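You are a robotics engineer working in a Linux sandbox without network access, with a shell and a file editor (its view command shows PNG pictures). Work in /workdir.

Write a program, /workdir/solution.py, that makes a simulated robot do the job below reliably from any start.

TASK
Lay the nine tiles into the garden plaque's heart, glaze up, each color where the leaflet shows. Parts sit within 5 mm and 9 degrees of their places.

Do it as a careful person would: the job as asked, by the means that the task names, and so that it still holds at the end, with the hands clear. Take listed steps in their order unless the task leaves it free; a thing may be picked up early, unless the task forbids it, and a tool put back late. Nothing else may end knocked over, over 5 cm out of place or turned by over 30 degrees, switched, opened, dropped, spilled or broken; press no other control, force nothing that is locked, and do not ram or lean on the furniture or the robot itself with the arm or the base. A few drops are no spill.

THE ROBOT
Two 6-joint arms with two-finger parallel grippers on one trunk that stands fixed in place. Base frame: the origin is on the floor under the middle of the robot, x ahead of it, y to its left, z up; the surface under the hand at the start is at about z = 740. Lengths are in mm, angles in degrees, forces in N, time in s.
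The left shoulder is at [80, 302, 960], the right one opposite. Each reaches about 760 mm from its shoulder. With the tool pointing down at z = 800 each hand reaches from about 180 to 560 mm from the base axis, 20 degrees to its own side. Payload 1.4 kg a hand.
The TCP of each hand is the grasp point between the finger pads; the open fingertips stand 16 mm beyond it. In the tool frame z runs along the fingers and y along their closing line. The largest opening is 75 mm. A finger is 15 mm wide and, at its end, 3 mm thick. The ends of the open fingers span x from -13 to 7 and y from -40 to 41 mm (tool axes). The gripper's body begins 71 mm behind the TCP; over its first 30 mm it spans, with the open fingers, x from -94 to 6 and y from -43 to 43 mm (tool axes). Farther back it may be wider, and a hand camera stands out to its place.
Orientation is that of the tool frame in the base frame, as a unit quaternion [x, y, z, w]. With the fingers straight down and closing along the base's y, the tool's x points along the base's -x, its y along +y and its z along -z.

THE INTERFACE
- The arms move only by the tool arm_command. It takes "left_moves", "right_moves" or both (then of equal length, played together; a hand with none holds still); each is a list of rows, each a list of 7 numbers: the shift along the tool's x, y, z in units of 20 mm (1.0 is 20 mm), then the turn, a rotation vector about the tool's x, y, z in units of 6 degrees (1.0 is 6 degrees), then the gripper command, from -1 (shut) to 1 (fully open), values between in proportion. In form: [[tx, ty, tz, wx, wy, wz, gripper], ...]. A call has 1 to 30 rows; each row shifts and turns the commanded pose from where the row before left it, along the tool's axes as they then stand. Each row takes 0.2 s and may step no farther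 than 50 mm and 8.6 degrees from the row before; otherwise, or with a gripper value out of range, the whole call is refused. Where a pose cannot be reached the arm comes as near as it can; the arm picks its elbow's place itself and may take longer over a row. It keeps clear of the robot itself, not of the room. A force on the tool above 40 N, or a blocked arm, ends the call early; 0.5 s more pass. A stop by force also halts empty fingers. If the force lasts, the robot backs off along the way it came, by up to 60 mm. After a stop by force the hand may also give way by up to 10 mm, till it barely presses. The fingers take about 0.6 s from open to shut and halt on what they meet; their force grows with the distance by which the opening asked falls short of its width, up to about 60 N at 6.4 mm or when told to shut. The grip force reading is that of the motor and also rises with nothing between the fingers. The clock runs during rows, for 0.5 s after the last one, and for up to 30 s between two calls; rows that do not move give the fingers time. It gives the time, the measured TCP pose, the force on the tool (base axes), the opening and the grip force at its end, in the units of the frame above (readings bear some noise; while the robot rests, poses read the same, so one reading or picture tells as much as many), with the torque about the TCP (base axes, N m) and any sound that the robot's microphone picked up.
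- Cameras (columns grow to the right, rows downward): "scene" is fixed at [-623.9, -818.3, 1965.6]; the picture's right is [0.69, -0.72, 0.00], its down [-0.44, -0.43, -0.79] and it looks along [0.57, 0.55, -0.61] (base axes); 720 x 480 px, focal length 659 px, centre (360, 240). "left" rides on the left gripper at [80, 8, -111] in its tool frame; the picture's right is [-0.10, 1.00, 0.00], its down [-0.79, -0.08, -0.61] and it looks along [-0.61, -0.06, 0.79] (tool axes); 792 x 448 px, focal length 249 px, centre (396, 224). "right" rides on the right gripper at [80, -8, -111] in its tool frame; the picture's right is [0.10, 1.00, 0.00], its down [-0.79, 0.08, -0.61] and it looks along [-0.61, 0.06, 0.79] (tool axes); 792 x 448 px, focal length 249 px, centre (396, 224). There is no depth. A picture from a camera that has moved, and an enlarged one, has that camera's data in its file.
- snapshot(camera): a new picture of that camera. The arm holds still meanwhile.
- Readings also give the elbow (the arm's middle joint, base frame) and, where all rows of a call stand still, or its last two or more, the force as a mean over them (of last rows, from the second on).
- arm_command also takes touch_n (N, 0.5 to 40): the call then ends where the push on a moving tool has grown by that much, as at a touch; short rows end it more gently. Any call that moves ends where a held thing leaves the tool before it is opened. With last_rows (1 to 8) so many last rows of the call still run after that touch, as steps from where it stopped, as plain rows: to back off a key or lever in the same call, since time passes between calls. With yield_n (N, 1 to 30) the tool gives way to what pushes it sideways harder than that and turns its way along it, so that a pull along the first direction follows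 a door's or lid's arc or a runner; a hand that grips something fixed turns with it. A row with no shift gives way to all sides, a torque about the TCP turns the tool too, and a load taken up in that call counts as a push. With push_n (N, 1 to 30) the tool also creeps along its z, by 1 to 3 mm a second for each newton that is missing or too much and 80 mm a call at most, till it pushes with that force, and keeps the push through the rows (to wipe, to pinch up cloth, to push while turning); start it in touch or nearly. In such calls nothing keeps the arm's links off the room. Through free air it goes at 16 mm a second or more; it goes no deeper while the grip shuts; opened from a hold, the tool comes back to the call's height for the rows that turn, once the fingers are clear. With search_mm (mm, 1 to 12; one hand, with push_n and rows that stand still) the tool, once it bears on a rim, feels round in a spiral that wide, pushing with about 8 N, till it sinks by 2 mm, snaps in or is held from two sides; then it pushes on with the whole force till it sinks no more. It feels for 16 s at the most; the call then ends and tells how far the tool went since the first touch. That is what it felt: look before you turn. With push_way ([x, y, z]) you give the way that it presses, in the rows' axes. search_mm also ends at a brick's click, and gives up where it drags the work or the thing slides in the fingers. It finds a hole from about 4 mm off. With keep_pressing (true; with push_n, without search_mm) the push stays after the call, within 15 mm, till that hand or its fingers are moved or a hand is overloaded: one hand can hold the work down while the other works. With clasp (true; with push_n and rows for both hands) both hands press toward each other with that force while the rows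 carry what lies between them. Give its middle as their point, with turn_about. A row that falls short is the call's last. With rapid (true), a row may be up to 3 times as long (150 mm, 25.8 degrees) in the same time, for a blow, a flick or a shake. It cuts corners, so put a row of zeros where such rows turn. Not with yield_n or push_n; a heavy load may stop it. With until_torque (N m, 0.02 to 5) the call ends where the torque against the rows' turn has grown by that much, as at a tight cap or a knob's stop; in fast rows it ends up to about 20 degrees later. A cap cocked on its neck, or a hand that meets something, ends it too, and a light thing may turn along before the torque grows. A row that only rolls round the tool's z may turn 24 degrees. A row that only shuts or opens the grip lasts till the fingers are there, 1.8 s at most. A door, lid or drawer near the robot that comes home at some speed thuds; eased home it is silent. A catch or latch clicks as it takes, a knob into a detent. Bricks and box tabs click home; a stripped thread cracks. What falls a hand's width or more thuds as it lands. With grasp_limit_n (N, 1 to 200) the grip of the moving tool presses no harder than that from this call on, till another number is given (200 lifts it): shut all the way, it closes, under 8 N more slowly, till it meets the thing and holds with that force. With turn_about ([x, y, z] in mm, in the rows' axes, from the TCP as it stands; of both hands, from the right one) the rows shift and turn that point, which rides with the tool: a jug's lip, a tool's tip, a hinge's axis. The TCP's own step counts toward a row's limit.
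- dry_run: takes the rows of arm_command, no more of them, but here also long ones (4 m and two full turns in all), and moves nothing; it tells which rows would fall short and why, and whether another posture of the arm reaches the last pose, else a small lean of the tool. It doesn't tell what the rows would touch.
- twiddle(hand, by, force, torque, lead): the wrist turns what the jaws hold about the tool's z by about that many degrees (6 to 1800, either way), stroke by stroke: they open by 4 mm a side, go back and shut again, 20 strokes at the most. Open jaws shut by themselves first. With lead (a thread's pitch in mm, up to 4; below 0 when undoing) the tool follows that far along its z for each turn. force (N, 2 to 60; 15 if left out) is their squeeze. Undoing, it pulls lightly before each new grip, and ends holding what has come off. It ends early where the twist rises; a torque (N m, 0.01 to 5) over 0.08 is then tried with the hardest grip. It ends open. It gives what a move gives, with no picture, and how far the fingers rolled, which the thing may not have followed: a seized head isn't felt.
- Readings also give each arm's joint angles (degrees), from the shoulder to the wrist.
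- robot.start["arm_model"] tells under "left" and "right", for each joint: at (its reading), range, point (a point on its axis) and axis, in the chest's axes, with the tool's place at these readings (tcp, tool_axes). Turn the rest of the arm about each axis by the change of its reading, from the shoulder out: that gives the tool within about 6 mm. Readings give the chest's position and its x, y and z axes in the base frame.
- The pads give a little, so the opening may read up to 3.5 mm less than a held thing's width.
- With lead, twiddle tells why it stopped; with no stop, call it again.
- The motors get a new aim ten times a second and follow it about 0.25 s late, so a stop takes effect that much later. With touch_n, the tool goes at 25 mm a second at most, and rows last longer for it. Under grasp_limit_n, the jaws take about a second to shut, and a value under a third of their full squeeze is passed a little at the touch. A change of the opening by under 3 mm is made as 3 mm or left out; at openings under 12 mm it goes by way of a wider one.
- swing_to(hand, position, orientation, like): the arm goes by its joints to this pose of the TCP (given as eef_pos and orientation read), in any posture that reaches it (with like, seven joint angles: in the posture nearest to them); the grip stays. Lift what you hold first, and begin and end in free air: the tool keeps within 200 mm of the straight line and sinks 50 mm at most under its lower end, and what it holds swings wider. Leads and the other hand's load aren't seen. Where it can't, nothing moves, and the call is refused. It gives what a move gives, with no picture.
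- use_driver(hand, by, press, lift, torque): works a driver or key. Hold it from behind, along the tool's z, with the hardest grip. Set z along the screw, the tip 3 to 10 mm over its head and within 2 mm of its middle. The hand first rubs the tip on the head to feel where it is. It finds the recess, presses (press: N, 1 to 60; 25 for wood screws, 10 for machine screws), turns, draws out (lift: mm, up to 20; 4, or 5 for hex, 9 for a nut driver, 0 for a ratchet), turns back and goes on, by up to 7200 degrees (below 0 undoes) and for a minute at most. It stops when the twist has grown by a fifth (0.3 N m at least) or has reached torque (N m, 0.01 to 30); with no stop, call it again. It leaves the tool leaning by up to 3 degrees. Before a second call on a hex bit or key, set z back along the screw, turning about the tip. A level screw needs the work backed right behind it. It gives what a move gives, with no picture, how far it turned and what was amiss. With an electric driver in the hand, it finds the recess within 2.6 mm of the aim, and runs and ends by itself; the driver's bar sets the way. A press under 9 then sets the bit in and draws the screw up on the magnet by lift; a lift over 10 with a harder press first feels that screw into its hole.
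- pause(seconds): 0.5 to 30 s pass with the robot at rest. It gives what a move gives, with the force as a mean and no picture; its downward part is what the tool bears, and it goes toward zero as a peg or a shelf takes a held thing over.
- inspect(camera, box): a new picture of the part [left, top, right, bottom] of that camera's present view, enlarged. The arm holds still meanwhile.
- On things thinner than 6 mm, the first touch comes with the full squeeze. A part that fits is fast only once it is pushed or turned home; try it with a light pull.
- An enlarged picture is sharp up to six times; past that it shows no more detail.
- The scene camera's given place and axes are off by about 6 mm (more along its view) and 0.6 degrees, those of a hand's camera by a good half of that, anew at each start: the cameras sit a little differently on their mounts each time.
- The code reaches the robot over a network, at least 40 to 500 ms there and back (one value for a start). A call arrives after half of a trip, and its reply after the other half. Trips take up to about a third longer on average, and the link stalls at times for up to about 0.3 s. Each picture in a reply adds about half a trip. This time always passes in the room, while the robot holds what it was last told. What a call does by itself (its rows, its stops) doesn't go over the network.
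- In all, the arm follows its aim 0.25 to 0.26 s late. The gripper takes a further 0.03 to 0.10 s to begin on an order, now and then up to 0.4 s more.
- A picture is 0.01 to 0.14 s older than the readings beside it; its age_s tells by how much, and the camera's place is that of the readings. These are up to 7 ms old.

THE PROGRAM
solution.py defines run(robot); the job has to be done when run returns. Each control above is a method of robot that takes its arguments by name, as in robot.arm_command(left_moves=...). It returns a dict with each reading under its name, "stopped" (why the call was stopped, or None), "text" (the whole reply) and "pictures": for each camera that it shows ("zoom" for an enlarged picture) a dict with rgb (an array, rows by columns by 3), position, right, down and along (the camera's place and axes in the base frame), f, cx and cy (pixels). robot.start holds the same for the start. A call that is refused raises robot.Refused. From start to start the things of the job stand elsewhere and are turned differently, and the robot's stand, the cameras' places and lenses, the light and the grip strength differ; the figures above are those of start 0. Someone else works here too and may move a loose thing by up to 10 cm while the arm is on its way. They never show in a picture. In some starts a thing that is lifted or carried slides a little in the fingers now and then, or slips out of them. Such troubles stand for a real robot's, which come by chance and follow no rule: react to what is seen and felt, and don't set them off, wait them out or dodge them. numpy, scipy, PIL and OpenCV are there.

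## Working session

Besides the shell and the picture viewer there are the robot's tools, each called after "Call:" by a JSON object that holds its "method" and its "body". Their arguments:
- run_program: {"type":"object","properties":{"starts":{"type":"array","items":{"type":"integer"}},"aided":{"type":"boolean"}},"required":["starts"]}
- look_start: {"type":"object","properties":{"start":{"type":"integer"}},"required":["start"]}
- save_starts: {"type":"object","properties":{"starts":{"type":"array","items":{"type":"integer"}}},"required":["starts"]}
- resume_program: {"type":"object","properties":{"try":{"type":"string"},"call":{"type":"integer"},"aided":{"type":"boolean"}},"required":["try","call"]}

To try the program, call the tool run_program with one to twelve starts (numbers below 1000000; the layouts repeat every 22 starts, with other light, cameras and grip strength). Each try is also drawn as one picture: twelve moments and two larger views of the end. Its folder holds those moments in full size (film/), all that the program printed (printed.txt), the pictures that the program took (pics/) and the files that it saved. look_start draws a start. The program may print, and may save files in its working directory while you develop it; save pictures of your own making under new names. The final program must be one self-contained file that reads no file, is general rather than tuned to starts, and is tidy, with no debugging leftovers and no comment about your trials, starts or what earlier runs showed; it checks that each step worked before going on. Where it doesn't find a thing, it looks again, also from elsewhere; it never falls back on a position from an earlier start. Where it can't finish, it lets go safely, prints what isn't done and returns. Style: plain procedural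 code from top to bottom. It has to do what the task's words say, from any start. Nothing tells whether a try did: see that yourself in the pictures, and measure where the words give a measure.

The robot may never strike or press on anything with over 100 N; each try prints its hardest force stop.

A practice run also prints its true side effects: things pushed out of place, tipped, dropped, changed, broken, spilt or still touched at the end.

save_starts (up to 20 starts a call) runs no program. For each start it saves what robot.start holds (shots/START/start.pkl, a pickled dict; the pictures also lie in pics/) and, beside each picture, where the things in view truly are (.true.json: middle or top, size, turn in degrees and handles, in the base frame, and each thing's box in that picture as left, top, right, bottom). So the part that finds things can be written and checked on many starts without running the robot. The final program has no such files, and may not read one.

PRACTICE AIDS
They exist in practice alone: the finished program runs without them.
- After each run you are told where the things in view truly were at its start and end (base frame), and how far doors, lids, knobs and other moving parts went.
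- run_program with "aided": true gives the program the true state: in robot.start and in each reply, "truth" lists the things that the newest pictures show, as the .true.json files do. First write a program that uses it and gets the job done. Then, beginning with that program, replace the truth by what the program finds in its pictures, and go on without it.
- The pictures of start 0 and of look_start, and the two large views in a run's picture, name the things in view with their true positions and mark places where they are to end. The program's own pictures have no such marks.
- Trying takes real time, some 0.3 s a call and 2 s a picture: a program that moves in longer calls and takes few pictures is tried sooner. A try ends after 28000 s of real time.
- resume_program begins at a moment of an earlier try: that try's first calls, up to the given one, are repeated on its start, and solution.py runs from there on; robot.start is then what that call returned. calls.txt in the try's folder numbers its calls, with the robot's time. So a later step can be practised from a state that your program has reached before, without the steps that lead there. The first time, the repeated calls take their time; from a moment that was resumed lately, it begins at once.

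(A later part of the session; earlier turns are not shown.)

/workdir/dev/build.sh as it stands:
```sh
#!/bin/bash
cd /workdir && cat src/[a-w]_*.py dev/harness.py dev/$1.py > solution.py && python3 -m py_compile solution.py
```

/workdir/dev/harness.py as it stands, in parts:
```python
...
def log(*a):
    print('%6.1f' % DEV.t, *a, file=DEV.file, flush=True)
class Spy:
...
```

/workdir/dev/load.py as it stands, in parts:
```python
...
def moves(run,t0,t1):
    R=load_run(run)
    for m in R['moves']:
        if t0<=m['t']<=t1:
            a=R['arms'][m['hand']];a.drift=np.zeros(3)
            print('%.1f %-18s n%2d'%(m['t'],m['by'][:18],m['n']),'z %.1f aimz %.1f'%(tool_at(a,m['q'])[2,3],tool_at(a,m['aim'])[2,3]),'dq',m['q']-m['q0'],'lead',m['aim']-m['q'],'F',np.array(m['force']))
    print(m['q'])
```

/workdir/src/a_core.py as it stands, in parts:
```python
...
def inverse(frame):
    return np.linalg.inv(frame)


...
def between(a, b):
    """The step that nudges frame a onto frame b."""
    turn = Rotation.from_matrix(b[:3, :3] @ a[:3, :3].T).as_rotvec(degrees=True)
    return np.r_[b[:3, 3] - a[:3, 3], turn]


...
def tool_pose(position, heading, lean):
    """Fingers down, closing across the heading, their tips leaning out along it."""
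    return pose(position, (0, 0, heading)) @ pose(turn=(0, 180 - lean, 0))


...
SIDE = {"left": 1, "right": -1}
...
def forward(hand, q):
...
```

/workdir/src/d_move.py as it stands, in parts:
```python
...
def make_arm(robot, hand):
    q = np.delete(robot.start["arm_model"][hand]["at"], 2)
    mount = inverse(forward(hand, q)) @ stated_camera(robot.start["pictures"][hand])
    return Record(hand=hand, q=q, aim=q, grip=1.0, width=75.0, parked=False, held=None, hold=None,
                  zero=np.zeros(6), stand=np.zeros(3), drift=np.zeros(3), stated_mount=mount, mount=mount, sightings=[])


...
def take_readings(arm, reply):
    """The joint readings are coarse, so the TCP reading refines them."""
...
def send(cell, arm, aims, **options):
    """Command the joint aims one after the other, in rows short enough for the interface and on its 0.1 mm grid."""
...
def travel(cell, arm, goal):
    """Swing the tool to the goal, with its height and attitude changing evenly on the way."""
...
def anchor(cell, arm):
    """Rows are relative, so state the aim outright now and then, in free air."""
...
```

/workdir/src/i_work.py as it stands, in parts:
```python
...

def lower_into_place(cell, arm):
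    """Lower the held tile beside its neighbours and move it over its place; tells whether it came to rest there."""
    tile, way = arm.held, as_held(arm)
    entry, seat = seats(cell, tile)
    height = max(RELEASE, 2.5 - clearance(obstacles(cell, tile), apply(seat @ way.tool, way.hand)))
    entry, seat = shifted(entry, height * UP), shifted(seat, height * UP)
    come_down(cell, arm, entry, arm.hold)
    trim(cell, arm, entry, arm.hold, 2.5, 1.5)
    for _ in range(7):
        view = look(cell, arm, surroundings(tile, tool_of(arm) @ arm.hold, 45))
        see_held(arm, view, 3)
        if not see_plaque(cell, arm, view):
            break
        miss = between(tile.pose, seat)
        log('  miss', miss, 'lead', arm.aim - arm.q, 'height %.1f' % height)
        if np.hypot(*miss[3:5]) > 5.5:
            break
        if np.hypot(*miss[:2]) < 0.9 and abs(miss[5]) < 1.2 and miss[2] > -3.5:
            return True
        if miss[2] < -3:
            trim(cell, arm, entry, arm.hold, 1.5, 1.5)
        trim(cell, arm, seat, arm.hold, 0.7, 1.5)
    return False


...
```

```bash
cd /workdir; for s in 0 1 3 10 12 19; do echo "== $s"; grep SETBACK runs/021_start$s/log.txt | cut -c16-90 | sed -E 's/the (green|blue|teal|white|red|pink|purple|yellow|orange) tile/T/' | sort | uniq -c | sort -rn; grep -c "'push'" runs/021_start$s/log.txt; grep "END\| cal " runs/021_start$s/log.txt | cut -c1-330 | sed 's/array//g'; done
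```

```text
== 0
     31 T is nowhere to be seen
     31 T did not come to rest over its place
      9 T is not where it was seen
      7 T is not seen in the fingers
      1 the plaque is not in sight
      1 the left arm stopped short: stopped in row 8 (left hand): the held thing le
      1 the left arm stopped short: stopped in row 7 (left hand): the held thing le
      1 the left arm stopped short: stopped in row 4 (left hand): the held thing le
      1 the left arm stopped short: stopped in row 21 (left hand): the held thing l
      1 the fingers did not close on T
      1 T slipped out of the fingers
      1 T does not come level over its place
2
 153.3 cal [(6, ([-0.05,  0.14, -0.5 , -2.99, -0.59, -2.37]), ([-0.01,  0.23, -0.26])), (6, ([-0.48,  0.55, -0.22, -2.26,  0.22, -0.26]), ([ 0.01, -0.23,  0.78]))] worst 1.6605722974886703 [530.89  97.74 740.  ] -45.39418199692145
8147.9 END cpu 1138
== 1
      5 the plaque is not in sight
      3 the fingers did not come to rest at T
      2 T did not come to rest over its place
      1 the right arm stopped short: stopped in row 4 (right hand): the force on th
      1 T is not where it was seen
      1 T is not seen in the fingers
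12
 150.5 cal [(6, ([ 0.73, -0.1 ,  0.7 , -0.93, -0.92, -0.33]), ([-0.06,  0.65,  0.84])), (6, ([-1.78,  0.14,  0.64,  2.34, -1.02, -3.18]), ([ 0.06, -0.65, -1.01]))] worst 1.8547117442765284 [511.38  -9.56 740.  ] -46.055215610603476
2188.3 END cpu 350
== 3
     23 T did not come to rest over its place
      2 the right arm stopped short: stopped in row 8 (right hand): the held thing 
      2 the right arm stopped short: stopped in row 7 (right hand): the held thing 
      2 the right arm stopped short: stopped in row 6 (right hand): the held thing 
      2 the right arm stopped short: stopped in row 4 (right hand): the force on th
      2 the plaque is not in sight
      1 the right arm stopped short: stopped in row 9 (right hand): the held thing 
      1 the right arm stopped short: stopped in row 3 (right hand): the force on th
0
 165.0 cal [(6, ([ 3.  ,  0.68, -1.26, -2.9 ,  0.7 ,  1.75]), ([-0.12,  0.84,  0.08])), (6, ([-2.46,  0.35,  0.07,  3.14,  1.86, -1.86]), ([ 0.12, -0.84, -2.08]))] worst 2.237937824525602 [566.28 -78.49 740.  ] -47.80654221016503
3615.9 END cpu 457
== 10
     58 the plaque is not in sight
      7 T did not come to rest over its place
      3 the fingers did not come to rest at T
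      3 T is not where it was seen
      1 the fingers did not close on T
      1 T is nowhere to be seen
85
 149.9 cal [(6, ([ 0.13,  1.5 , -1.69,  5.44,  4.26, -2.08]), ([ 0.01,  0.56, -2.21])), (6, ([ 1.03, -0.27,  0.79, -0.44, -0.41, -2.56]), ([-0.01, -0.56,  0.21]))] worst 6.1672300632273505 [510.29 -92.14 740.  ] -43.53139730955975
5182.1 END cpu 1299
== 12
     12 the plaque is not in sight
      5 T did not come to rest over its place
      4 the fingers did not come to rest at T
      2 T is not where it was seen
      1 the fingers did not close on T
      1 T is not seen in the fingers
15
 147.6 cal [(6, ([-3.18,  0.31,  0.16,  0.62, -0.29,  0.11]), ([0.11, 0.42, 0.35])), (6, ([ 1.82,  0.68, -1.41, -4.97, -1.86, -3.81]), ([-0.11, -0.42, -0.63]))] worst 2.917798460478309 [529.39  23.51 740.  ] -42.18596499430384
3239.2 END cpu 560
== 19
     32 T did not come to rest over its place
      5 the plaque is not in sight
      1 the right arm stopped short: stopped in row 7 (right hand): the held thing 
      1 the fingers did not come to rest at T
      1 the fingers did not close on T
      1 T is not where it was seen
3
 168.6 cal [(6, ([ 0.38,  0.85, -0.84, -1.65, -0.29,  2.64]), ([-0.04,  1.47,  0.15])), (6, ([-1.17,  0.2 , -0.31, -0.67, -0.36,  3.77]), ([ 0.04, -1.47,  0.65]))] worst 1.6044892759302478 [ 523.46 -106.73  740.  ] -45.617624306724615
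4457.4 END cpu 647
```

```bash
cd /workdir && grep "PLAN\|SETBACK\|place \[\|spotted" runs/021_start1/log.txt | sed 's/array//g; s/np.float64//g; s/cam \[[^]]*\]//' | cut -c1-170 | head -130
```

```text
 150.5 spotted green 0.92 (([540.07, 162.26]), -133)
 150.5 spotted blue 0.93 (([283.6 , -55.42]), -99)
 150.5 spotted teal 0.98 (([464.48, 204.5 ]), -166)
 150.5 spotted white 1.0 (([ 485.88, -236.96]), -12)
 150.5 spotted red 0.93 (([ 587.45, -351.93]), -77)
 150.5 spotted pink 0.99 (([373.44, 262.8 ]), 165)
 150.5 spotted purple 0.94 (([ 372.64, -225.59]), -4)
 150.5 spotted yellow 0.85 (([626.07, 153.25]), -163)
 150.5 spotted orange 0.99 (([581.26, 304.05]), -125)
 176.5 PLAN green ('left', (45.0), 32, '', 'direct') None
 256.0   locate green 0.98 [ 0.44 -0.1   0.    0.   -0.   -0.23]  place [ 1.9   0.57  0.   -0.86]
 256.0 PLAN blue ('right', (45.0), 8, '', 'direct') None
 330.8   locate blue 0.93 [-1.51 -0.98  0.    0.   -0.   -0.46]  place [-0.26  0.1   0.   -0.96]
 330.8 PLAN teal ('left', (90.0), 15, '', 'direct') None
 503.1 SETBACK the teal tile did not come to rest over its place
 516.8 PLAN teal ('left', (270.0), 0, '', 'direct') None
 636.7 SETBACK the teal tile did not come to rest over its place
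 652.0 PLAN teal ('left', (270.0), 0, '', 'direct') None
 779.0   locate teal 0.99 [ 0.58 -0.21  0.   -0.    0.    0.29]  place [ 0.37 -1.13  0.    0.48]
 779.0 PLAN white ('right', (0.0), 27, '', 'direct') None
 832.7   locate white 0.99 [-0.39 -0.32 -0.    0.   -0.   -0.05]  place [-0.02 -0.16 -0.   -0.09]
 832.7 PLAN red ('right', (45.0), 37, '', 'direct') None
 890.5   locate red 0.28 [-1.66 -1.8   0.   -0.   -0.    0.76]  place [-1.22 -2.15  0.    1.16]
 897.2   locate red 1.0 [ -6.72 -17.69  12.     0.    -0.   -44.05]  place [-1.46 -2.33 -0.    2.  ]
 897.2 PLAN pink ('left', (135.0), 0, '', (([325., -75.]), -105)) None
 953.7 PLAN pink ('left', (322.5), 37, '', 'direct') None
1109.1 SETBACK the pink tile is not seen in the fingers
1126.1 PLAN pink ('left', (322.5), 37, '', 'direct') None
1198.3   locate pink 0.99 [-0.14  1.02  0.   -0.   -0.   -0.02]  place [-0.52  0.51  0.   -0.24]
1198.3 PLAN purple ('right', (90.0), 15, '', 'direct') None
1285.1   locate purple 0.86 [ 0.28  0.63 -0.    0.    0.    0.13]  place [ 6.62  1.38 -0.   -0.09]
1285.1 PLAN purple None ('push', 'right', (4.1), ([-7.33,  0.15]), 'z 758.0', 'lean 27')
1292.7   locate purple 0.99 [ 0.06  0.21  0.    0.   -0.   -0.16]  place [ 6.67  1.59 -0.   -0.25]
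1297.1   locate purple 0.97 [-0.04  0.    0.   -0.    0.   -0.12]  place [ 6.63  1.59 -0.   -0.37]
1308.9   locate purple 0.98 [ 0.12 -0.16 -0.    0.    0.   -0.1 ]  place [ 6.75  1.44 -0.   -0.47]
1326.0   locate purple 1.0 [-0.13  0.09  0.    0.   -0.   -0.08]  place [ 6.62  1.52 -0.   -0.55]
1326.0 PLAN purple None ('push', 'right', (4.2), ([-7.38,  0.21]), 'z 758.0', 'lean 27')
1330.8   locate purple 1.0 [ 0.05  0.04  0.   -0.    0.    0.25]  place [ 6.67  1.57 -0.   -0.31]
1334.9   locate purple 0.97 [-0.08 -0.07  0.   -0.    0.   -0.26]  place [ 6.58  1.5  -0.   -0.57]
1342.5   locate purple 0.96 [ 0.12 -0.27 -0.   -0.    0.    0.08]  place [ 6.7   1.22 -0.   -0.48]
1355.0 SETBACK the fingers did not come to rest at the purple tile
1360.1 PLAN purple None ('push', 'right', (2.9), ([-7.43,  0.2 ]), 'z 758.0', 'lean 27')
1363.5   locate purple 0.99 [-0.05  0.31 -0.    0.   -0.    0.05]  place [ 6.65  1.53 -0.   -0.43]
1367.9   locate purple 0.96 [ 0.01 -0.04  0.   -0.    0.   -0.03]  place [ 6.66  1.49 -0.   -0.46]
1375.6   locate purple 1.0 [ 0.09 -0.13 -0.   -0.    0.    0.04]  place [ 6.75  1.35 -0.   -0.42]
1392.3   locate purple 1.0 [-0.17  0.16  0.    0.   -0.    0.22]  place [ 6.58  1.52 -0.   -0.21]
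1392.3 PLAN purple None ('push', 'right', (4.7), ([-7.24,  0.16]), 'z 758.0', 'lean 27')
1397.8   locate purple 0.99 [-0.05  0.11 -0.   -0.   -0.    0.01]  place [ 6.54  1.63 -0.   -0.2 ]
1401.6   locate purple 0.96 [-0.05 -0.01  0.   -0.    0.   -0.13]  place [ 6.49  1.61 -0.   -0.32]
1409.0   locate purple 0.94 [ 0.08 -0.15 -0.    0.    0.   -0.06]  place [ 6.56  1.46 -0.   -0.38]
1427.2   locate purple 0.96 [-0.1   0.06 -0.    0.   -0.   -0.21]  place [ 6.46  1.52 -0.   -0.6 ]
1427.2 PLAN purple None ('push', 'right', (3.1), ([-10.82,   0.31]), 'z 758.0', 'lean 27')
1432.9   locate purple 0.98 [ 0.04  0.03 -0.   -0.   -0.    0.07]  place [ 6.49  1.56 -0.   -0.52]
1436.8   locate purple 0.98 [-0.04 -0.02  0.   -0.    0.   -0.04]  place [ 6.45  1.54 -0.   -0.56]
1446.1   locate purple 0.97 [-0.01 -0.12  0.    0.    0.   -0.29]  place [ 6.45  1.41 -0.   -0.85]
1458.6 SETBACK the fingers did not come to rest at the purple tile
1463.9 PLAN purple None ('push', 'right', (3.6), ([-7.34,  0.24]), 'z 758.0', 'lean 27')
1467.5   locate purple 0.99 [ 0.09  0.14 -0.    0.   -0.    0.31]  place [ 6.53  1.55 -0.   -0.54]
1472.2   locate purple 0.98 [-0.07 -0.17  0.   -0.    0.   -0.24]  place [ 6.46  1.38 -0.   -0.78]
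1475.7   locate purple 0.97 [ 0.11 -0.03 -0.   -0.    0.    0.21]  place [ 6.57  1.36 -0.   -0.57]
1496.3   locate purple 0.97 [-0.22  0.13 -0.    0.   -0.    0.01]  place [ 6.35  1.48 -0.   -0.57]
1496.3 PLAN purple None ('push', 'right', (4.7), ([-7.08,  0.2 ]), 'z 758.0', 'lean 27')
1500.8   locate purple 1.0 [ 0.    0.05  0.   -0.    0.    0.23]  place [ 6.36  1.53 -0.   -0.34]
1504.6   locate purple 0.98 [-0.13 -0.12  0.    0.    0.   -0.42]  place [ 6.23  1.42 -0.   -0.76]
1512.0   locate purple 0.98 [ 0.11  0.01 -0.   -0.    0.    0.06]  place [ 6.34  1.42 -0.   -0.7 ]
1524.5 SETBACK the fingers did not come to rest at the purple tile
1529.8 PLAN purple None ('push', 'right', (4.2), ([-7.15,  0.22]), 'z 758.0', 'lean 27')
1533.8   locate purple 0.99 [ 0.09  0.09 -0.    0.   -0.    0.54]  place [ 6.42  1.51 -0.   -0.16]
1538.1   locate purple 0.97 [-0.15 -0.14  0.    0.    0.   -0.55]  place [ 6.28  1.38 -0.   -0.71]
1545.8   locate purple 0.98 [ 0.13 -0.06  0.   -0.    0.    0.03]  place [ 6.41  1.32 -0.   -0.69]
1561.1   locate purple 0.97 [-0.45  0.   -0.    0.   -0.   -0.08]  place [ 5.96  1.32 -0.   -0.77]
1561.1 PLAN purple None ('push', 'right', (4.5), ([-6.79,  0.22]), 'z 758.0', 'lean 27')
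1565.9   locate purple 0.98 [-0.03  0.07 -0.   -0.   -0.    0.11]  place [ 5.93  1.39 -0.   -0.66]
1569.7   locate purple 0.98 [ 0.03  0.03  0.   -0.    0.   -0.02]  place [ 5.96  1.42 -0.   -0.68]
1575.9   locate purple 0.98 [ 0.14 -0.06  0.    0.    0.    0.23]  place [ 6.1   1.36 -0.   -0.45]
1593.7   locate purple 0.98 [-1.82 -1.13 -0.    0.   -0.   -0.44]  place [ 4.28  0.23 -0.   -0.89]
1593.7 PLAN yellow ('left', (180.0), 32, '', (([325., -75.]), 45)) None
1646.9 PLAN yellow ('right', (67.5), 21, '', 'direct') None
1734.2   locate yellow 0.92 [-2.63 -0.81  0.    0.    0.   -1.24]  place [-0.49  2.8  -0.   -1.06]
1734.2 PLAN orange ('left', (135.0), 15, '', (([325., -75.]), -165)) None
1775.1 PLAN orange ('right', (127.5), 32, '', 'direct') None
1898.2 SETBACK the right arm stopped short: stopped in row 4 (right hand): the force on the tool passed its limit at 40 N (the readings are from after the stop); the comm
1914.9 PLAN orange ('right', (127.5), 32, '', 'direct') None
1976.6   locate orange 0.88 [ 2.16  0.61 -0.   -0.   -0.   -0.25]  place [ 1.4   0.5  -0.   -0.33]
1985.0   locate green 0.63 [-5.29 -2.95  0.   -0.   -0.   -0.2 ]  place [ 0.53 -2.62 -0.   -0.22]
1985.0   locate blue 0.88 [ 0.04  0.01 -0.   -0.    0.    0.08]  place [ 2.39 -3.22  0.   -1.4 ]
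1985.0   locate teal 0.97 [-2.03 -2.39 -0.   -0.   -0.    0.29]  place [-1.58 -1.46  0.    1.89]
1985.0   locate white 0.93 [-0.01 -0.   -0.   -0.    0.   -0.06]  place [-3.54 -0.98  0.    0.06]
1985.0 SETBACK the plaque is not in sight
2003.3 PLAN blue None None
2003.3 PLAN white None None
2003.3 PLAN red None ('push', 'left', (6.1), ([ 3.63, -7.33]), 'z 761.5', 'lean 15')
2025.0   locate red 0.95 [-0.03 -0.39 -0.   -0.    0.    0.09]  place [-2.04  0.16  0.    1.27]
2028.5   locate red 0.92 [-0.08  0.02  0.    0.   -0.    0.01]  place [-2.12  0.17  0.    1.27]
2033.4   locate red 0.87 [ 0.1  -0.34  0.   -0.   -0.   -0.45]  place [-2.01 -0.17  0.    0.83]
2045.6   locate red 0.98 [ 0.91 -0.51  0.    0.   -0.    1.55]  place [-1.1  -0.68  0.    2.38]
2052.3   locate green 1.0 [-0.    0.32  0.    0.   -0.    0.08]  place [ 0.38 -2.3  -0.   -0.45]
2052.3   locate blue 0.86 [ 1.18  0.06 -0.   -0.    0.   -0.3 ]  place [ 1.93 -2.94 -0.   -1.85]
2052.3   locate teal 0.88 [ 0.01  0.01  0.   -0.    0.   -0.  ]  place [-1.87 -1.12  0.    1.61]
2052.3   locate white 0.94 [-0.09 -0.02 -0.   -0.   -0.    0.16]  place [-3.63 -0.95  0.    0.24]
2052.3   locate red 0.89 [-0.03  0.01  0.   -0.   -0.   -0.15]  place [-1.06 -0.54  0.    2.34]
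2052.3   locate pink 0.95 [ 0.02  0.05 -0.   -0.    0.   -0.12]  place [-0.75  0.11  0.   -0.46]
2052.3 SETBACK the plaque is not in sight
2074.4 PLAN white None None
2074.4 PLAN purple None ('push', 'right', (2.9), ([3.79, 7.24]), 'z 761.5', 'lean 8')
2096.0   locate purple 0.7 [ 0.63 -0.15  0.   -0.    0.    1.44]  place [-0.1  -1.39 -0.    1.1 ]
2101.3 SETBACK the plaque is not in sight
2114.7 PLAN purple None ('push', 'right', (3.7), ([3.57, 7.25]), 'z 761.5', 'lean 8')
2118.6   locate purple 0.54 [-0.63  0.03 -0.    0.   -0.   -0.83]  place [-0.73 -1.36 -0.    0.27]
2118.6 SETBACK the purple tile is not where it was seen
2128.5   locate purple 0.84 [ -1.87   2.97  12.    -0.    -0.   -48.28]  place [-0.47 -0.53 -0.   -2.22]
2128.5   locate purple 0.98 [ 0.48  0.65 -0.   -0.   -0.   -1.3 ]  place [ 0.38 -0.74 -0.   -0.19]
2138.7   locate green 0.66 [ 0.1  -0.1  -0.   -0.    0.   -0.08]  place [ 0.26 -2.57 -0.   -0.4 ]
2138.7   locate blue 0.96 [ 0.07  0.01 -0.    0.   -0.    0.05]  place [ 0.65 -3.15 -0.   -1.33]
2138.7   locate teal 0.95 [ 0.13  0.07 -0.    0.    0.   -0.07]  place [-1.61 -1.41  0.    1.8 ]
2138.7   locate white 0.94 [-0.03 -0.01 -0.    0.    0.    0.01]  place [-3.67 -1.08  0.    0.06]
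2138.7 SETBACK the plaque is not in sight
2155.8 PLAN white None None
2155.8 PLAN red None None
2161.9   locate green 0.65 [-0.07 -0.01  0.    0.   -0.   -0.03]  place [ 0.32 -2.56 -0.   -0.4 ]
2161.9   locate blue 0.94 [ 0.02 -0.01 -0.   -0.   -0.    0.02]  place [ 0.65 -3.16 -0.   -1.36]
2161.9   locate teal 0.99 [ 0.12 -0.01  0.   -0.    0.    0.1 ]  place [-1.57 -1.44  0.    1.93]
2161.9   locate white 0.95 [-0.04 -0.03 -0.   -0.    0.   -0.02]  place [-3.67 -1.11  0.   -0.01]
2161.9   locate pink 0.9 [-0.15 -0.22 -0.    0.    0.   -0.5 ]  place [-0.88 -0.27  0.   -0.93]
2161.9 SETBACK the plaque is not in sight
```

```bash
cd /workdir && cat > dev/seg.sh <<'EOF'
#!/bin/bash
# seg.sh run t0 t1 [exclude]
awk -v a=$2 -v b=$3 '$1>=a && $1<=b' /workdir/runs/$1/log.txt | grep -v " look \|MARK\|${4:-zzzz}" | sed 's/array//g; s/np.float64//g; s/  */ /g; s/\[ /[/g; s/ \]/]/g' | cut -c1-${W:-170}
EOF
chmod +x dev/seg.sh; dev/seg.sh 021_start1 330 505; dev/seg.sh 021_start1 1230 1326
```

```text
 330.8 plaque 0.94 4 [-1.87 -1.22 -1.64 0.02 -0.02 -0.03]
 330.8 propped? flat 0.93 tilted 0.94 raised 0.5 [-0.15 0.04 0.35 0.54 0. 0.02]
 330.8 locate blue 0.93 [-1.51 -0.98 0. 0. -0. -0.46] cam [-0.03 0. -0.04] place [-0.26 0.1 0. -0.96]
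 330.8 PLAN teal ('left', (90.0), 15, '', 'direct') None
 348.6 locate teal 0.99 [-2.15 -2.35 -0. -0. -0. -0.41] cam [0.05 0.12 1.81] place 
 351.3 locate teal 0.99 [-0.49 -0.16 0. -0. -0. 0.02] cam [0.08 0.03 0.39] place 
 358.2 down [1.12 0.22 0.84 -0.42 -1.74 0.02] lead [0.15 0.75 -0.25 -0.28 -0.01 -0.22]
 358.2 locate teal 0.97 [-0.14 0.45 -0. 0. 0. 0.] cam [0.03 -0.08 0.51] place 
 360.2 at rest [-0.66 -0.15 -0.04 -0.39 -1.34 0.38] lead [0.05 0.05 -0.34 -0.15 -0.02 0.08]
 361.3 closed 51.7 52.0 23.7 [-0.86 0.01 -0.26 -0.38 -1.3 0.39]
 374.0 held teal 0.98 [-0.35 -0.28 -1.15 1.01 -0.85 0.13] lvl [-0.27 1.05] depth 5.5
 374.0 plaque 0.91 4 [1.18 -1.28 -0.2 0.01 -0.37 0.48]
 374.0 entry [-1.83 1.87] seat [0.83 0.02] wall 2.2 tiles 1.3
 376.8 down [-4.34 3.33 -4.14 -1.16 0.45 -0.1] lead [0.22 0.63 -0.1 -0.16 0.11 0.12]
 385.0 held teal 0.94 [-0.41 -0.25 0.2 -0.28 -0.18 -0.21] lvl [-2.1 0.62] depth 5.7
 385.0 plaque 0.98 4 [0.04 -0.18 -0.67 -0.15 -0.21 0.17]
 385.0 miss [-1.29 -2.31 0.84 -1.8 -0.8 0.13] lead [0.23 -0.69 -0.43 -0.02 0.13 0.08] height 10.0
 396.8 held teal 0.94 [0.11 0.15 -0.24 0.23 -0.14 -0.1] lvl [-2.59 0.76] depth 5.5
 396.8 plaque 0.97 4 [0.65 0.68 -0.49 -0.09 -0.14 0.27]
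 396.8 miss [-0.76 -1.17 0.31 -2.31 -1.12 -0.23] lead [0.25 -0.35 -1.06 0.49 0.14 -0.19] height 10.0
 403.1 held teal 0.94 [0.07 0.03 -0.11 -0.13 -0.16 -0.05] lvl [-2.6 0.76] depth 5.4
 403.1 plaque 0.99 4 [0.14 -0.06 0.06 -0.13 -0.17 0.29]
 403.1 miss [0.36 -0.92 -0.15 -2.28 -1.09 -0.07] lead [0.3 -0.41 -0.94 0.28 0.12 -0.01] height 10.0
 414.8 held teal 0.9 [0.45 0.52 -0.83 0.67 -0.4 -0.26] lvl [-2.25 1.63] depth 4.5
 414.8 plaque 0.99 4 [-0.08 -0.31 -0.07 -0.12 -0.15 0.26]
 414.8 miss [0.46 -0.78 1.83 -2.63 -0.24 -0.05] lead [0.21 -0.32 -1.12 0.37 0.12 0.02] height 10.0
 423.8 held teal 0.94 [-0.42 -0.46 0.66 -0.51 0.35 0.18] lvl [-1.47 1.18] depth 5.2
 423.8 plaque 0.98 4 [0.08 -0.32 -0.08 -0.1 -0.16 0.23]
 423.8 miss [1.02 -0.13 -0.76 -1.77 -0.02 -0.14] lead [0.17 -0.27 -1.14 0.26 0.12 0.06] height 10.0
 435.6 held teal 0.95 [0.03 0.01 0.07 0.18 0.13 -0.02] lvl [-1.09 1.35] depth 5.2
 435.6 plaque 0.99 4 [-0.44 -0.39 -0.12 -0.1 -0.12 0.17]
 435.6 miss [3.63 -1.73 2.11 -1.62 0.33 -0.19] lead [0.04 -0.37 -1.22 0.36 0.1 -0.08] height 10.0
 447.8 held teal 0.94 [-0.27 -0.28 0.37 -0.34 0.19 0.09] lvl [0.85 1.4] depth 5.6
 447.8 plaque 0.99 4 [-0.55 -0.58 0.34 -0.11 -0.14 0.12]
 447.8 miss [4.92 -2.19 0.5 -0.26 1.73 -0.23] lead [-0.01 -0.26 -1.46 0.33 0.09 -0.09] height 10.0
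 463.6 held teal 0.91 [0.36 0.22 -0.01 0.09 0.47 0.31] lvl [-0.36 0.22] depth 5.6
 463.6 plaque 0.99 4 [-0.91 -1.14 0.11 -0.11 -0.23 -0.01]
 463.6 entry [-1.3 1.34] seat [0.83 -0.01] wall 2.2 tiles 2.0
 477.1 down [1.73 -1.51 2.87 1.09 1.39 -0.36] lead [-0.15 0.47 -1.41 -0.15 0.01 -0.49]
 488.3 held teal 0.96 [-0.48 -0.26 0.22 0.04 -0.34 -0.29] lvl [4.96 1.22] depth 5.8
 488.3 plaque 0.98 4 [0.17 0.98 -0.3 -0.08 -0.1 0.01]
 488.3 miss [5.83 -6.76 2.85 2.81 4.43 0.14] lead [-0.05 -0.27 -1.88 0.78 0.03 -0.05] height 10.0
 500.1 held teal 1.0 [-0.14 -0.07 0.27 -0.28 0.3 -0.01] lvl [8.63 1.53] depth 6.1
 500.1 plaque 0.85 4 [-0.19 0.25 -0.37 0.24 -0.23 0.15]
 500.1 miss [4.41 -3.73 0.36 4.91 7.37 -0.36] lead [0.15 -0.12 -1.59 0.29 0.07 -0.25] height 10.0
 503.1 SETBACK the teal tile did not come to rest over its place
1236.7 held purple 0.97 [0.36 0.28 -0.26 0.69 -0.64 0.25] lvl [-0.08 1.44] depth 6.2
1236.7 plaque 0.96 4 [1.52 -0.74 1.5 0.13 -0.07 -0.17]
1236.7 entry [8.04 0.02] seat [3.55 4.67] wall 2.0 tiles -0.2
1245.7 down [-1.04 -0.4 -1.27 -0.34 -0.39 0.19] lead [-0.11 1.04 -0.61 0.13 0.17 -0.23]
1245.7 held purple 0.96 [-0.02 0.27 -0.21 0.89 0.28 0.13] lvl [-1.33 0.32] depth 5.8
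1245.7 plaque 1.0 9 [-1.34 2.17 0.09 0.13 -0.16 -0.01]
1245.7 miss [-0.82 3.39 -1.4 -1.31 -0.53 0.05] lead [-0.08 0.67 0.09 -0.23 0.14 -0.18] height 10.0
1258.1 held purple 0.87 [-1.14 -1.86 1.64 -0.95 0.78 0.38] lvl [-1.11 -0.89] depth 7.6
1258.1 plaque 0.98 9 [0.12 -2.03 -0.87 0.05 -0.07 -0.24]
1258.1 miss [-3.02 3.13 -2.49 -0.23 -1.33 0.08] lead [0.3 -0.64 0.89 -0.77 -0.04 -0.1] height 10.0
1270.5 held purple 0.86 [0.13 -0.04 -0.09 -0.34 -0.16 -0.43] lvl [-1.09 -1.72] depth 7.6
1270.5 plaque 0.98 4 [-0.31 0.1 -0.61 0.03 -0.02 -0.17]
1270.5 miss [-1. -0.41 -0.1 0.37 -1.98 0.52] lead [0.21 -0.37 0.18 -0.14 -0.07 0.21] height 10.0
1274.5 held purple 0.86 [-0.02 -0.05 0.04 -0.05 -0.05 0.06] lvl [-1.01 -1.76] depth 7.6
1274.5 plaque 0.98 4 [-0.26 -0.11 0. 0.05 -0.06 -0.19]
1274.5 miss [-1.03 -0.33 0.63 0.45 -1.91 0.14] lead [0.22 -0.49 0.06 0.05 -0.03 -0.05] height 10.0
1280.0 held purple 0.86 [-0.04 -0.07 0.08 -0.03 0.02 0.03] lvl [-1.04 -2.] depth 7.7
1280.0 plaque 0.97 4 [0.07 0.15 0.01 0.05 -0.09 -0.19]
1280.0 miss [-0.51 -0.07 -1.49 0.59 -2.07 0.2] lead [0.3 -0.4 0.27 -0.42 -0.09 -0.02] height 10.0
1285.1 plaque 0.93 4 [-1.54 0.27 -1.02 0.06 0.03 -0.16]
1285.1 propped? flat 0.86 tilted 0.99 raised 2.5 [1.03 0.99 -2.36 0.49 -0.28 -0.04]
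1285.1 locate purple 0.86 [0.28 0.63 -0. 0. 0. 0.13] cam [-0.19 0.12 -0.04] place [6.62 1.38 -0. -0.09]
1285.1 entry [7.4 -0.] seat [3.16 4.26] wall 2.0 tiles 0.0
1285.1 PLAN purple None ('push', 'right', (4.1), ([-7.33, 0.15]), 'z 758.0', 'lean 27')
1292.7 plaque 0.97 9 [-2.58 0.07 1.17 0.09 0.03 -0.06]
1292.7 propped? flat 0.99 tilted 0.98 raised 0.4 [-0.03 0.1 -0.13 0.76 -0.43 -0.38]
1292.7 locate purple 0.99 [0.06 0.21 0. 0. -0. -0.16] cam [-0.09 -0.1 -0.2] place [6.67 1.59 -0. -0.25]
1297.1 plaque 0.97 4 [1.93 0.39 0.11 0.1 0.06 -0.02]
1297.1 propped? flat 0.97 tilted 0.99 raised 0.6 [-0.01 -0.2 0.09 0.84 -0.14 -0.45]
1297.1 locate purple 0.97 [-0.04 0. 0. -0. 0. -0.12] cam [0.01 -0.1 -0.21] place [6.63 1.59 -0. -0.37]
1308.9 down [-1.95 -1.38 -2.8 0.59 -1.56 0.05] lead [-0.03 1.34 -0.59 0.43 -0.05 -0.31]
1308.9 plaque 0.97 4 [0.05 -1.98 0.48 0.06 0.01 -0.16]
1308.9 propped? flat 0.98 tilted 0.94 raised 0.5 [-0.01 0.08 -0.1 0.91 0.33 -0.22]
1308.9 locate purple 0.98 [0.12 -0.16 -0. 0. 0. -0.1] cam [-0.32 -0.08 -0.13] place [6.75 1.44 -0. -0.47]
1313.1 at rest [-1.03 -0.52 0.18 0.95 -2.35 -0.] lead [0.06 -0.37 0.37 -0.01 -0.13 -0.12]
1316.1 pushed [-1.98 -0.23 -0.01] lead [0.21 -0.05 -0.31 0.14 -0.04 -0.28]
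1323.2 pushed [-3.03 -1.63 -3.8] lead [0.02 -0.01 0.15 0.06 -0.15 -0.09]
1326.0 plaque 0.97 9 [-1.82 -0.87 -2.54 0.03 0.1 -0.23]
1326.0 propped? flat 1.00 tilted 0.98 raised 0.4 [0.02 0.11 -0.05 0.75 -0.4 -0.16]
1326.0 locate purple 1.0 [-0.13 0.09 0. 0. -0. -0.08] cam [-0.38 -0.04 -0.06] place [6.62 1.52 -0. -0.55]
1326.0 entry [7.47 0.01] seat [3.2 4.3] wall 2.0 tiles 0.0
1326.0 PLAN purple None ('push', 'right', (4.2), ([-7.38, 0.21]), 'z 758.0', 'lean 27')
```

```bash
cd /workdir/dev && python3 -c "
exec(open('load.py').read())
moves('021_start1',374,450)
" | sed 's/  */ /g; s/lower_into_pl//' | cut -c1-150
```

```text
374.0 travel/hover_over_ n22 z 822.0 aimz 822.0 dq [ 9.62 15.29 -29.51 24.49 11.69 69.7 ] lead [ 0.24 0.5 -0.95 0.36 0.22 0.3 ] F [-6.4 5.6 -2. ]
376.8 hoist/come_down n 7 z 791.9 aimz 787.0 dq [ 0.05 3.84 -0.59 -3.03 0.14 -0.01] lead [ 0.22 0.63 -0.1 -0.16 0.11 0.12] F [-1.4 1. 1.5]
378.2 trim/ n 4 z 785.9 aimz 795.1 dq [ 0.02 1.11 -0.8 0.7 -0.01 0.1 ] lead [ 0.17 -1.13 0.11 -0.21 0.12 -0.1 ] F [ 5.1 -3. -1.9]
379.5 trim/ n 4 z 789.7 aimz 795.1 dq [-0.01 0.04 -0.95 0.77 0. -0.1 ] lead [ 0.13 -0.76 0.26 -0.38 0.11 -0.19] F [ 3.6 -2.5 -1.5]
380.9 trim/ n 4 z 787.7 aimz 795.1 dq [ 0.02 0.42 -0.37 0.22 -0.01 -0.4 ] lead [ 0.08 -0.7 -0.32 -0.02 0.12 0.1 ] F [ 2. -1.2 -1.5]
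382.3 trim/ n 4 z 788.6 aimz 795.1 dq [-0.1 0.01 -0.21 0.39 0. 0.4 ] lead [ 0.14 -0.51 -0.48 0.23 0.12 -0.09] F [-2.6 1.7 -1.5]
383.6 trim/ n 4 z 792.1 aimz 795.9 dq [ 0.02 -0.01 -0.8 1.01 -0.01 -0.1 ] lead [ 0.15 -0.5 0.11 -0.27 0.12 -0.1 ] F [ 1.7 -1.3 0. ]
385.0 trim/ n 4 z 787.1 aimz 795.0 dq [-0.09 0.86 -0.53 0.09 -0. -0.2 ] lead [ 0.26 -0.84 -0.16 -0.22 0.13 0.07] F [-12. 7.6 -2. ]
387.2 trim/ n 4 z 790.1 aimz 794.6 dq [ 0.19 0.13 -0.93 0.41 0.03 0.71] lead [ 0.27 -0.63 0.24 -0.39 0.1 -0.15] F [-7.4 6.5 -1. ]
388.5 trim/ n 4 z 790.7 aimz 795.4 dq [ 0.04 0.29 -0.7 0.2 -0.01 -0.2 ] lead [ 0.31 -0.55 0.01 -0.25 0.11 -0.03] F [-5.8 4.1 -1.9]
389.9 trim/ n 4 z 787.1 aimz 795.4 dq [ 0.02 0.48 -0.13 0.28 -0.01 0.1 ] lead [ 0.34 -0.68 -0.56 0.08 0.12 -0.06] F [-4. 3.8 -2.1]
391.3 trim/ n 4 z 788.4 aimz 794.5 dq [ 0.05 -0.1 -0.1 0.31 0.02 0.1 ] lead [ 0.31 -0.4 -0.59 0.17 0.1 -0.16] F [ 1.9 -0.5 -0.8]
392.6 trim/ n 4 z 788.7 aimz 795.7 dq [ 0.01 0.07 -0.21 0.3 -0.01 -0.2 ] lead [ 0.29 -0.58 -0.48 0.17 0.11 -0.05] F [ 0.6 -0.4 -2.3]
394.0 trim/ n 4 z 790.9 aimz 796.0 dq [ 0.02 -0.06 -0.38 0.31 -0.01 -0. ] lead [ 0.25 -0.44 -0.32 0.08 0.12 0.03] F [ 5.4 -2.9 -0.9]
395.4 trim/ n 4 z 788.6 aimz 795.3 dq [-0.01 0.28 -0.03 -0.03 0. 0.3 ] lead [ 0.22 -0.45 -0.66 0.25 0.11 -0.19] F [ 4.3 -2.4 -1.4]
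396.8 trim/ n 4 z 788.3 aimz 795.9 dq [-0.01 0.02 0.02 0.21 0. -0.1 ] lead [ 0.2 -0.53 -0.71 0.26 0.11 -0.26] F [ 3.2 -1.9 -1.9]
398.9 trim/ n 4 z 788.3 aimz 795.7 dq [ 0.09 0.18 -0.36 0.42 0.02 -0.03] lead [ 0.29 -0.69 -0.33 0.08 0.12 -0. ] F [ 3.7 -2.2 -2. ]
400.3 trim/ n 4 z 788.8 aimz 795.7 dq [ 0.09 -0.02 -0.09 -0.17 0. 0.39] lead [ 0.27 -0.49 -0.6 0.14 0.11 -0.21] F [ 6. -3.1 -2.1]
401.7 trim/ n 4 z 789.0 aimz 796.2 dq [-0.01 -0.01 -0. 0. 0. -0.1 ] lead [ 0.26 -0.49 -0.69 0.26 0.11 -0.24] F [11.2 -7.1 -2. ]
403.1 trim/ n 4 z 788.7 aimz 796.3 dq [ 0.01 0.09 -0.1 0.31 -0. -0.2 ] lead [ 0.25 -0.59 -0.59 0.08 0.12 -0.08] F [-2.8 3.1 -2.7]
405.2 trim/ n 4 z 785.9 aimz 796.1 dq [ 0.07 0.04 0.56 -0.52 -0.01 0.27] lead [ 0.28 -0.55 -1.25 0.69 0.12 -0.06] F [ 7.2 -5.1 -1.1]
406.6 trim/ n 4 z 788.5 aimz 795.9 dq [ 0. -0.34 0.07 0.19 -0. 0. ] lead [ 0.26 -0.48 -0.76 0.45 0.12 -0.06] F [ 9.5 -7.4 -0.7]
407.9 trim/ n 4 z 787.9 aimz 795.9 dq [-0.01 0.02 0.12 -0.19 0.01 -0. ] lead [ 0.26 -0.52 -0.81 0.39 0.12 -0.05] F [ 4.1 -2.2 -1.4]
409.3 trim/ n 4 z 787.4 aimz 795.2 dq [ 0.05 -0.03 0.18 -0.2 0.02 -0. ] lead [ 0.2 -0.47 -0.87 0.38 0.1 -0.04] F [ 5.5 -3.5 -1.8]
410.7 trim/ n 4 z 788.0 aimz 795.9 dq [ 0.03 -0.35 0.53 -0.1 -0.01 0.3 ] lead [ 0.13 -0.31 -1.22 0.36 0.11 -0.33] F [ 2.3 -1.1 -1.4]
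412.1 trim/ n 4 z 787.2 aimz 795.3 dq [-0.19 0.02 0.14 -0.22 -0. -0.6 ] lead [ 0.25 -0.53 -0.83 0.17 0.12 0.03] F [-7.9 4.7 -0.6]
413.4 trim/ n 4 z 788.0 aimz 795.9 dq [ 0.12 -0.16 0.15 -0.26 -0.01 0.19] lead [ 0.22 -0.51 -0.84 0.16 0.12 0.08] F [-1. 1.3 -1.8]
414.8 trim/ n 4 z 787.5 aimz 795.3 dq [ 0.04 0.01 0.09 -0.21 0.02 0.2 ] lead [ 0.16 -0.51 -0.78 0.18 0.1 -0.03] F [ 2.6 -1.3 -1. ]
416.8 trim/ n 4 z 789.0 aimz 796.8 dq [ 0.06 -0.29 0.26 -0.03 0.01 0.35] lead [ 0.19 -0.43 -0.95 0.41 0.11 -0.13] F [ 3. -1.7 -0.7]
418.1 trim/ n 4 z 786.4 aimz 796.3 dq [ 0.03 -0.1 0.8 -0.5 -0.01 -0.2 ] lead [ 0.15 -0.4 -1.49 0.75 0.12 -0. ] F [ 7.3 -4.3 -1.8]
419.7 trim/ n 4 z 791.6 aimz 796.8 dq [-0.07 -0.81 0.39 -0. -0.01 0.4 ] lead [ 0.18 -0.06 -1.08 0.53 0.13 -0.32] F [ 5.6 -3.9 -1. ]
421.1 trim/ n 4 z 790.1 aimz 796.8 dq [ 0.05 0.01 0.31 -0.2 0.02 -0.3 ] lead [ 0.15 -0.27 -1. 0.26 0.11 -0.26] F [ 5.8 -4. -0.9]
422.4 trim/ n 4 z 789.6 aimz 797.5 dq [-0.01 0.07 -0. -0.18 0. -0. ] lead [ 0.14 -0.57 -0.69 -0.02 0.11 -0.25] F [-1. 1.6 -0.9]
423.8 trim/ n 4 z 789.6 aimz 796.9 dq [ 0.02 -0. 0.01 -0.39 -0.01 -0.3 ] lead [ 0.11 -0.5 -0.7 0.02 0.11 0.05] F [-1.4 1.7 -1.3]
425.9 trim/ n 4 z 786.0 aimz 796.9 dq [ 0.02 0.13 0.56 -0.36 0.02 0.2 ] lead [ 0.11 -0.64 -1.25 0.46 0.1 -0.1 ] F [ 6.3 -3.9 -1.3]
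427.3 trim/ n 4 z 788.3 aimz 796.2 dq [ 0.01 -0.51 0.47 -0.44 -0.01 -0.09] lead [ 0.04 -0.33 -1.16 0.62 0.1 -0.13] F [ 1.1 -0.6 -1.6]
428.7 trim/ n 4 z 786.5 aimz 795.6 dq [-0.08 -0.06 0.54 -0.27 -0.01 -0. ] lead [ 0.06 -0.44 -1.23 0.63 0.11 -0.17] F [ 1.6 -0.8 -1.9]
430.1 trim/ n 4 z 789.8 aimz 796.2 dq [ 0.01 -0.49 0.19 0.17 -0. -0.1 ] lead [ 0.05 -0.3 -0.88 0.11 0.11 -0.12] F [-4.2 3.1 -0.5]
431.4 trim/ n 4 z 787.3 aimz 797.2 dq [ 0.01 -0.12 0.8 -0.99 -0. -0. ] lead [ 0.04 -0.39 -1.49 0.56 0.12 -0.08] F [ 1. -1.3 -1.7]
432.8 trim/ n 4 z 790.5 aimz 796.2 dq [-0.04 -0.68 0.61 -0.1 0.02 -0. ] lead [ 0.07 -0. -1.3 0.33 0.1 -0.05] F [-6.2 5. -0.9]
434.2 trim/ n 4 z 787.9 aimz 796.2 dq [ 0.04 0.06 0.48 -0.89 -0.01 -0. ] lead [ 0.05 -0.37 -1.17 0.59 0.12 -0.02] F [ 4.3 -3.4 -1. ]
435.6 trim/ n 4 z 786.9 aimz 795.3 dq [ 0.02 -0.05 0.34 0.01 -0.01 0.1 ] lead [ 0.02 -0.46 -1.03 0.28 0.12 -0.1 ] F [ 4. -3.6 -1.4]
437.7 trim/ n 4 z 785.7 aimz 796.3 dq [-0.1 -0.33 0.9 -1.01 0.08 -0.09] lead [ 0.09 -0.42 -1.59 0.81 0.01 -0.06] F [12.4 -8.9 -2.1]
439.1 trim/ n 4 z 789.3 aimz 796.2 dq [ 0.13 -0.82 0.78 -0.11 -0.11 -0.1 ] lead [ 0.02 -0.06 -1.47 0.58 0.12 0.06] F [-0.5 0. -0.7]
440.7 trim/ n 4 z 786.6 aimz 796.7 dq [-0.06 -0.02 0.67 -0.83 0.02 0.2 ] lead [-0. -0.49 -1.36 0.65 0.1 -0.07] F [-2.4 0.9 -1.9]
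442.1 trim/ n 4 z 789.5 aimz 796.3 dq [ 0.02 -0.52 0.35 -0.18 -0.01 -0.2 ] lead [-0.04 -0.26 -1.04 0.27 0.11 0.05] F [ 9.6 -6.1 -1.6]
443.6 trim/ n 4 z 784.4 aimz 796.9 dq [-0.17 0.05 1.09 -1.19 -0.01 0.2 ] lead [ 0.09 -0.56 -1.78 0.84 0.12 -0.08] F [-4.6 3.1 -1.8]
445.0 trim/ n 4 z 787.9 aimz 796.3 dq [ 0.18 -0.71 0.58 -0.22 0.01 0. ] lead [-0.01 -0.33 -1.27 0.62 0.11 -0.18] F [ 5.2 -2.7 -1.3]
446.4 trim/ n 4 z 784.3 aimz 795.3 dq [-0.02 0.01 0.81 -0.6 0.01 -0.2 ] lead [-0.04 -0.52 -1.5 0.49 0.11 -0.07] F [-2.5 2.3 -2. ]
447.8 trim/ n 4 z 787.6 aimz 796.4 dq [ 0.01 -0.7 0.62 -0.47 0.1 0.09] lead [-0.08 -0.35 -1.31 0.23 0.01 -0.1 ] F [-3.8 1.9 -1.7]
449.9 trim/ n 4 z 785.9 aimz 795.2 dq [ 0.01 0.04 0.35 -0.74 0.07 -0.18] lead [-0.1 -0.54 -1.04 0.11 0.02 -0.08] F [ 0.2 0.9 -0.8]
[-36.4 18.9 89.01 68.91 90.8 -4.9 ]
```

```bash
cd /workdir && cat dev/x9.py; grep -v " look " runs/019_start10/log.txt | cut -c1-170 | head -40; grep -m2 "TEXT" runs/021_start3/log.txt | cut -c1-700; head -c 1500 runs/021_start1/calls.txt
```

```text
import os
def run(robot):
    cell = new_cell(robot)
    L, R = cell.arms
    arm = R
    def rows(rs):
        r = cell.robot.arm_command(right_moves=[[*map(float, np.array(x) / (20, 20, 20, 6, 6, 6)), 1.0] for x in rs]); take_readings(arm, r)
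    def sync(a):
        f = forward(arm.hand, a)
        cell.robot.swing_to(hand=arm.hand, position=[float(v) for v in f[:3, 3]], orientation=[float(v) for v in Rotation.from_matrix(f[:3, :3]).as_quat()], like=[float(v) for v in np.insert(a, 2, 0)])
    def report(a, what):
        qs = []
        for s in (1, -1):
            send(cell, arm, [a + s * k * np.array([2, 2, 2, 2, 2, 2.]) for k in (1, -1, 0.7, -0.5, 0.3, 0, 0)])
            qs.append(arm.q)
        q = np.mean(qs, 0)
        log(what, 'drift in tool axes', between(np.eye(4), inverse(forward(arm.hand, a)) @ forward(arm.hand, q)))
        sync(a)
    try:
        travel(cell, arm, tool_pose((450, -320, 860), 0, 0)); a = arm.aim; sync(a)
        report(a, 'start')
        u = np.eye(6)[5]; y = np.eye(6)[1]
        which = int(os.getcwd().split('start')[-1]) if 'start' in os.getcwd() else int(abs(robot.start['left_eef_pos'][0]) * 10) % 3
        log(os.getcwd(), which)
        tests = [('shiver', lambda: send(cell, arm, [a + u * k for k in (1, -1, 0.7, 0)])),
                 ('shiver+2 still', lambda: send(cell, arm, [a + u * k for k in (1, -1, 0.7, 0, 0, 0)])),
                 ('shiver x3', lambda: send(cell, arm, [a + 3 * u * k for k in (1, -1, 0.7, 0)])),
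                 ('y +5 -5', lambda: rows([5 * y, -5 * y])),
                 ('y +0.5 -0.5', lambda: rows([.5 * y, -.5 * y])),
                 ('y +0.15x4 -0.6', lambda: rows([.15 * y] * 4 + [-.6 * y])),
                 ('roll +1 -1', lambda: rows([u, -u])),
                 ('3 shivers a call', lambda: send(cell, arm, [a + u * k for k in (1, -1, 0.7, 0) * 3]))]
        for name, f in tests:
            for k in range(25): f()
            report(a, name)
    except Exception:
        log(traceback.format_exc()); print('EXC')
   8.4 start drift in tool axes [ 0.85 -0.73  1.11 -0.01  0.23  0.05]
   9.2 /workdir/runs/019_start10 10
  48.8 shiver drift in tool axes [ 1.24  2.51  0.19  0.04  0.2  -0.06]
  99.2 shiver+2 still drift in tool axes [ 1.73  2.73 -1.3  -0.   -0.01  0.04]
 139.5 shiver x3 drift in tool axes [ 1.42 -0.16  1.14  0.03  0.45 -0.  ]
 169.5 y +5 -5 drift in tool axes [2.11 0.51 1.21 0.04 0.31 0.07]
 199.7 y +0.5 -0.5 drift in tool axes [ 2.13  0.61  0.24 -0.01  0.37 -0.04]
 244.9 y +0.15x4 -0.6 drift in tool axes [ 0.16 -5.29  0.09  0.08  0.19 -0.11]
 275.6 roll +1 -1 drift in tool axes [ 0.45 -0.26  1.   -0.02  0.08 -0.07]
 356.3 3 shivers a call drift in tool axes [ 4.92  7.57  0.7  -0.    0.13 -0.05]
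 519.6 TEXT stopped in row 4 (right hand): the force on the tool passed its limit at 40 N (the readings are from after the stop); the commanded pose is now the measured one ['stopped in row 4 (right hand): the force on the tool passed its limit at 40 N (the readings are from after the stop); the commanded pose is now the measured one']
1176.7 TEXT stopped in row 8 (right hand): the held thing left the tool; the commanded pose is now the measured one ['stopped in row 8 (right hand): the held thing left the tool; the commanded pose is now the measured one']
1 0.2 s inspect
2 5.5 s arm_command
3 10.1 s arm_command
4 13.7 s arm_command
5 14.4 s swing_to
6 14.5 s snapshot
7 18.4 s arm_command
8 19.2 s swing_to
9 19.3 s snapshot
10 25.2 s arm_command
11 26.0 s swing_to
12 26.0 s snapshot
13 31.6 s arm_command
14 32.4 s swing_to
15 32.5 s snapshot
16 35.5 s arm_command
17 38.9 s arm_command
18 39.7 s swing_to
19 39.7 s snapshot
20 45.6 s arm_command
21 46.4 s swing_to
22 46.4 s snapshot
23 50.8 s arm_command
24 51.6 s swing_to
25 51.6 s snapshot
26 57.9 s arm_command
27 58.7 s swing_to
28 58.8 s snapshot
29 62.1 s arm_command
30 62.8 s swing_to
31 62.9 s snapshot
32 68.5 s arm_command
33 69.3 s swing_to
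34 69.4 s snapshot
35 69.5 s inspect
36 74.7 s arm_command
37 79.3 s arm_command
38 83.7 s arm_command
39 88.1 s arm_command
40 88.8 s swing_to
41 88.9 s snapshot
42 93.2 s arm_command
43 94.0 s swing_to
44 94.1 s snapshot
45 100.7 s arm_command
46 101.5 s swing_to
47 101.5 s snapshot
48 107.4 s arm_command
49 108.2 s swing_to
50 108.3 s snapshot
51 114.2 s arm_command
52 117.6 s arm_command
53 118.4 s swing_to
54 118.4 s snapshot
55 125.7 s arm_command
56 126.5 s swing_to
57 126.5 s snapshot
58 132.1 s arm_command
59 132.8 s swing_to
60 132.9 s snapshot
61 139.2 s arm_command
62 139.9 s swing_to
63 140.0 s snapshot
64 143.2 s arm_command
65 144.0 s swing_to
66 144.0 s snapshot
67 149.7 s arm_command
68 150.5 s swing_to
69 150.5 s snapshot
70 165.1 s arm_command
71 169.7 s arm_command
72 175.7 s arm_command
73 176.5 s swing_to
74 176.
```

```bash
cd /workdir && cat > dev/x11.py <<'EOF'
def run(robot):
    cell = Record(robot=Spy(robot), arms=[make_arm(robot, h) for h in SIDE])
    arm = cell.arms[1]
    def rows(rs):
        for k in range(0, len(rs), 30):
            r = cell.robot.arm_command(right_moves=[[*map(float, np.array(x) / (20, 20, 20, 6, 6, 6)), 1.0] for x in rs[k:k+30]]); take_readings(arm, r)
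    def measure(a):
        qs = []
        for s in (1, -1):
            send(cell, arm, [a + s * k * np.array([2, 2, 2, 2, 2, 2.]) for k in (1, -1, 0.7, -0.5, 0.3, 0, 0)])
            qs.append(arm.q)
        return forward(arm.hand, np.mean(qs, 0))
    try:
        travel(cell, arm, tool_pose((450, -220, 880), 40, 25)); a = arm.aim; anchor(cell, arm)
        r = cell.robot.dry_run(right_moves=[[0.01, 0, 0, 0, 0, 0, 1]]); log({k: v for k, v in r.items() if k != 'pictures'})
        base = measure(a); anchor(cell, arm)
        log('axes', base[:3, :3].T)
        E = np.eye(6)
        for name, rs in [('none', []), ('x .04x150', [0.04 * E[0]] * 150), ('y .1x120', [0.1 * E[1]] * 120), ('x .14x90', [0.14 * E[0]] * 90), ('pitch .04x120', [0.04 * E[4]] * 120),
                         ('pitch .14x30', [0.14 * E[4]] * 30), ('roll .013x300', [0.013 * E[5]] * 300), ('roll .004x300', [0.004 * E[5]] * 300)]:
            rows(rs); m = measure(a)
            log(name, 'tool', between(np.eye(4), inverse(base) @ m), 'base', between(base, m)); anchor(cell, arm)
    except Exception:
        log(traceback.format_exc()); print('EXC')
EOF
dev/build.sh x11
```

```text
(no output)
```

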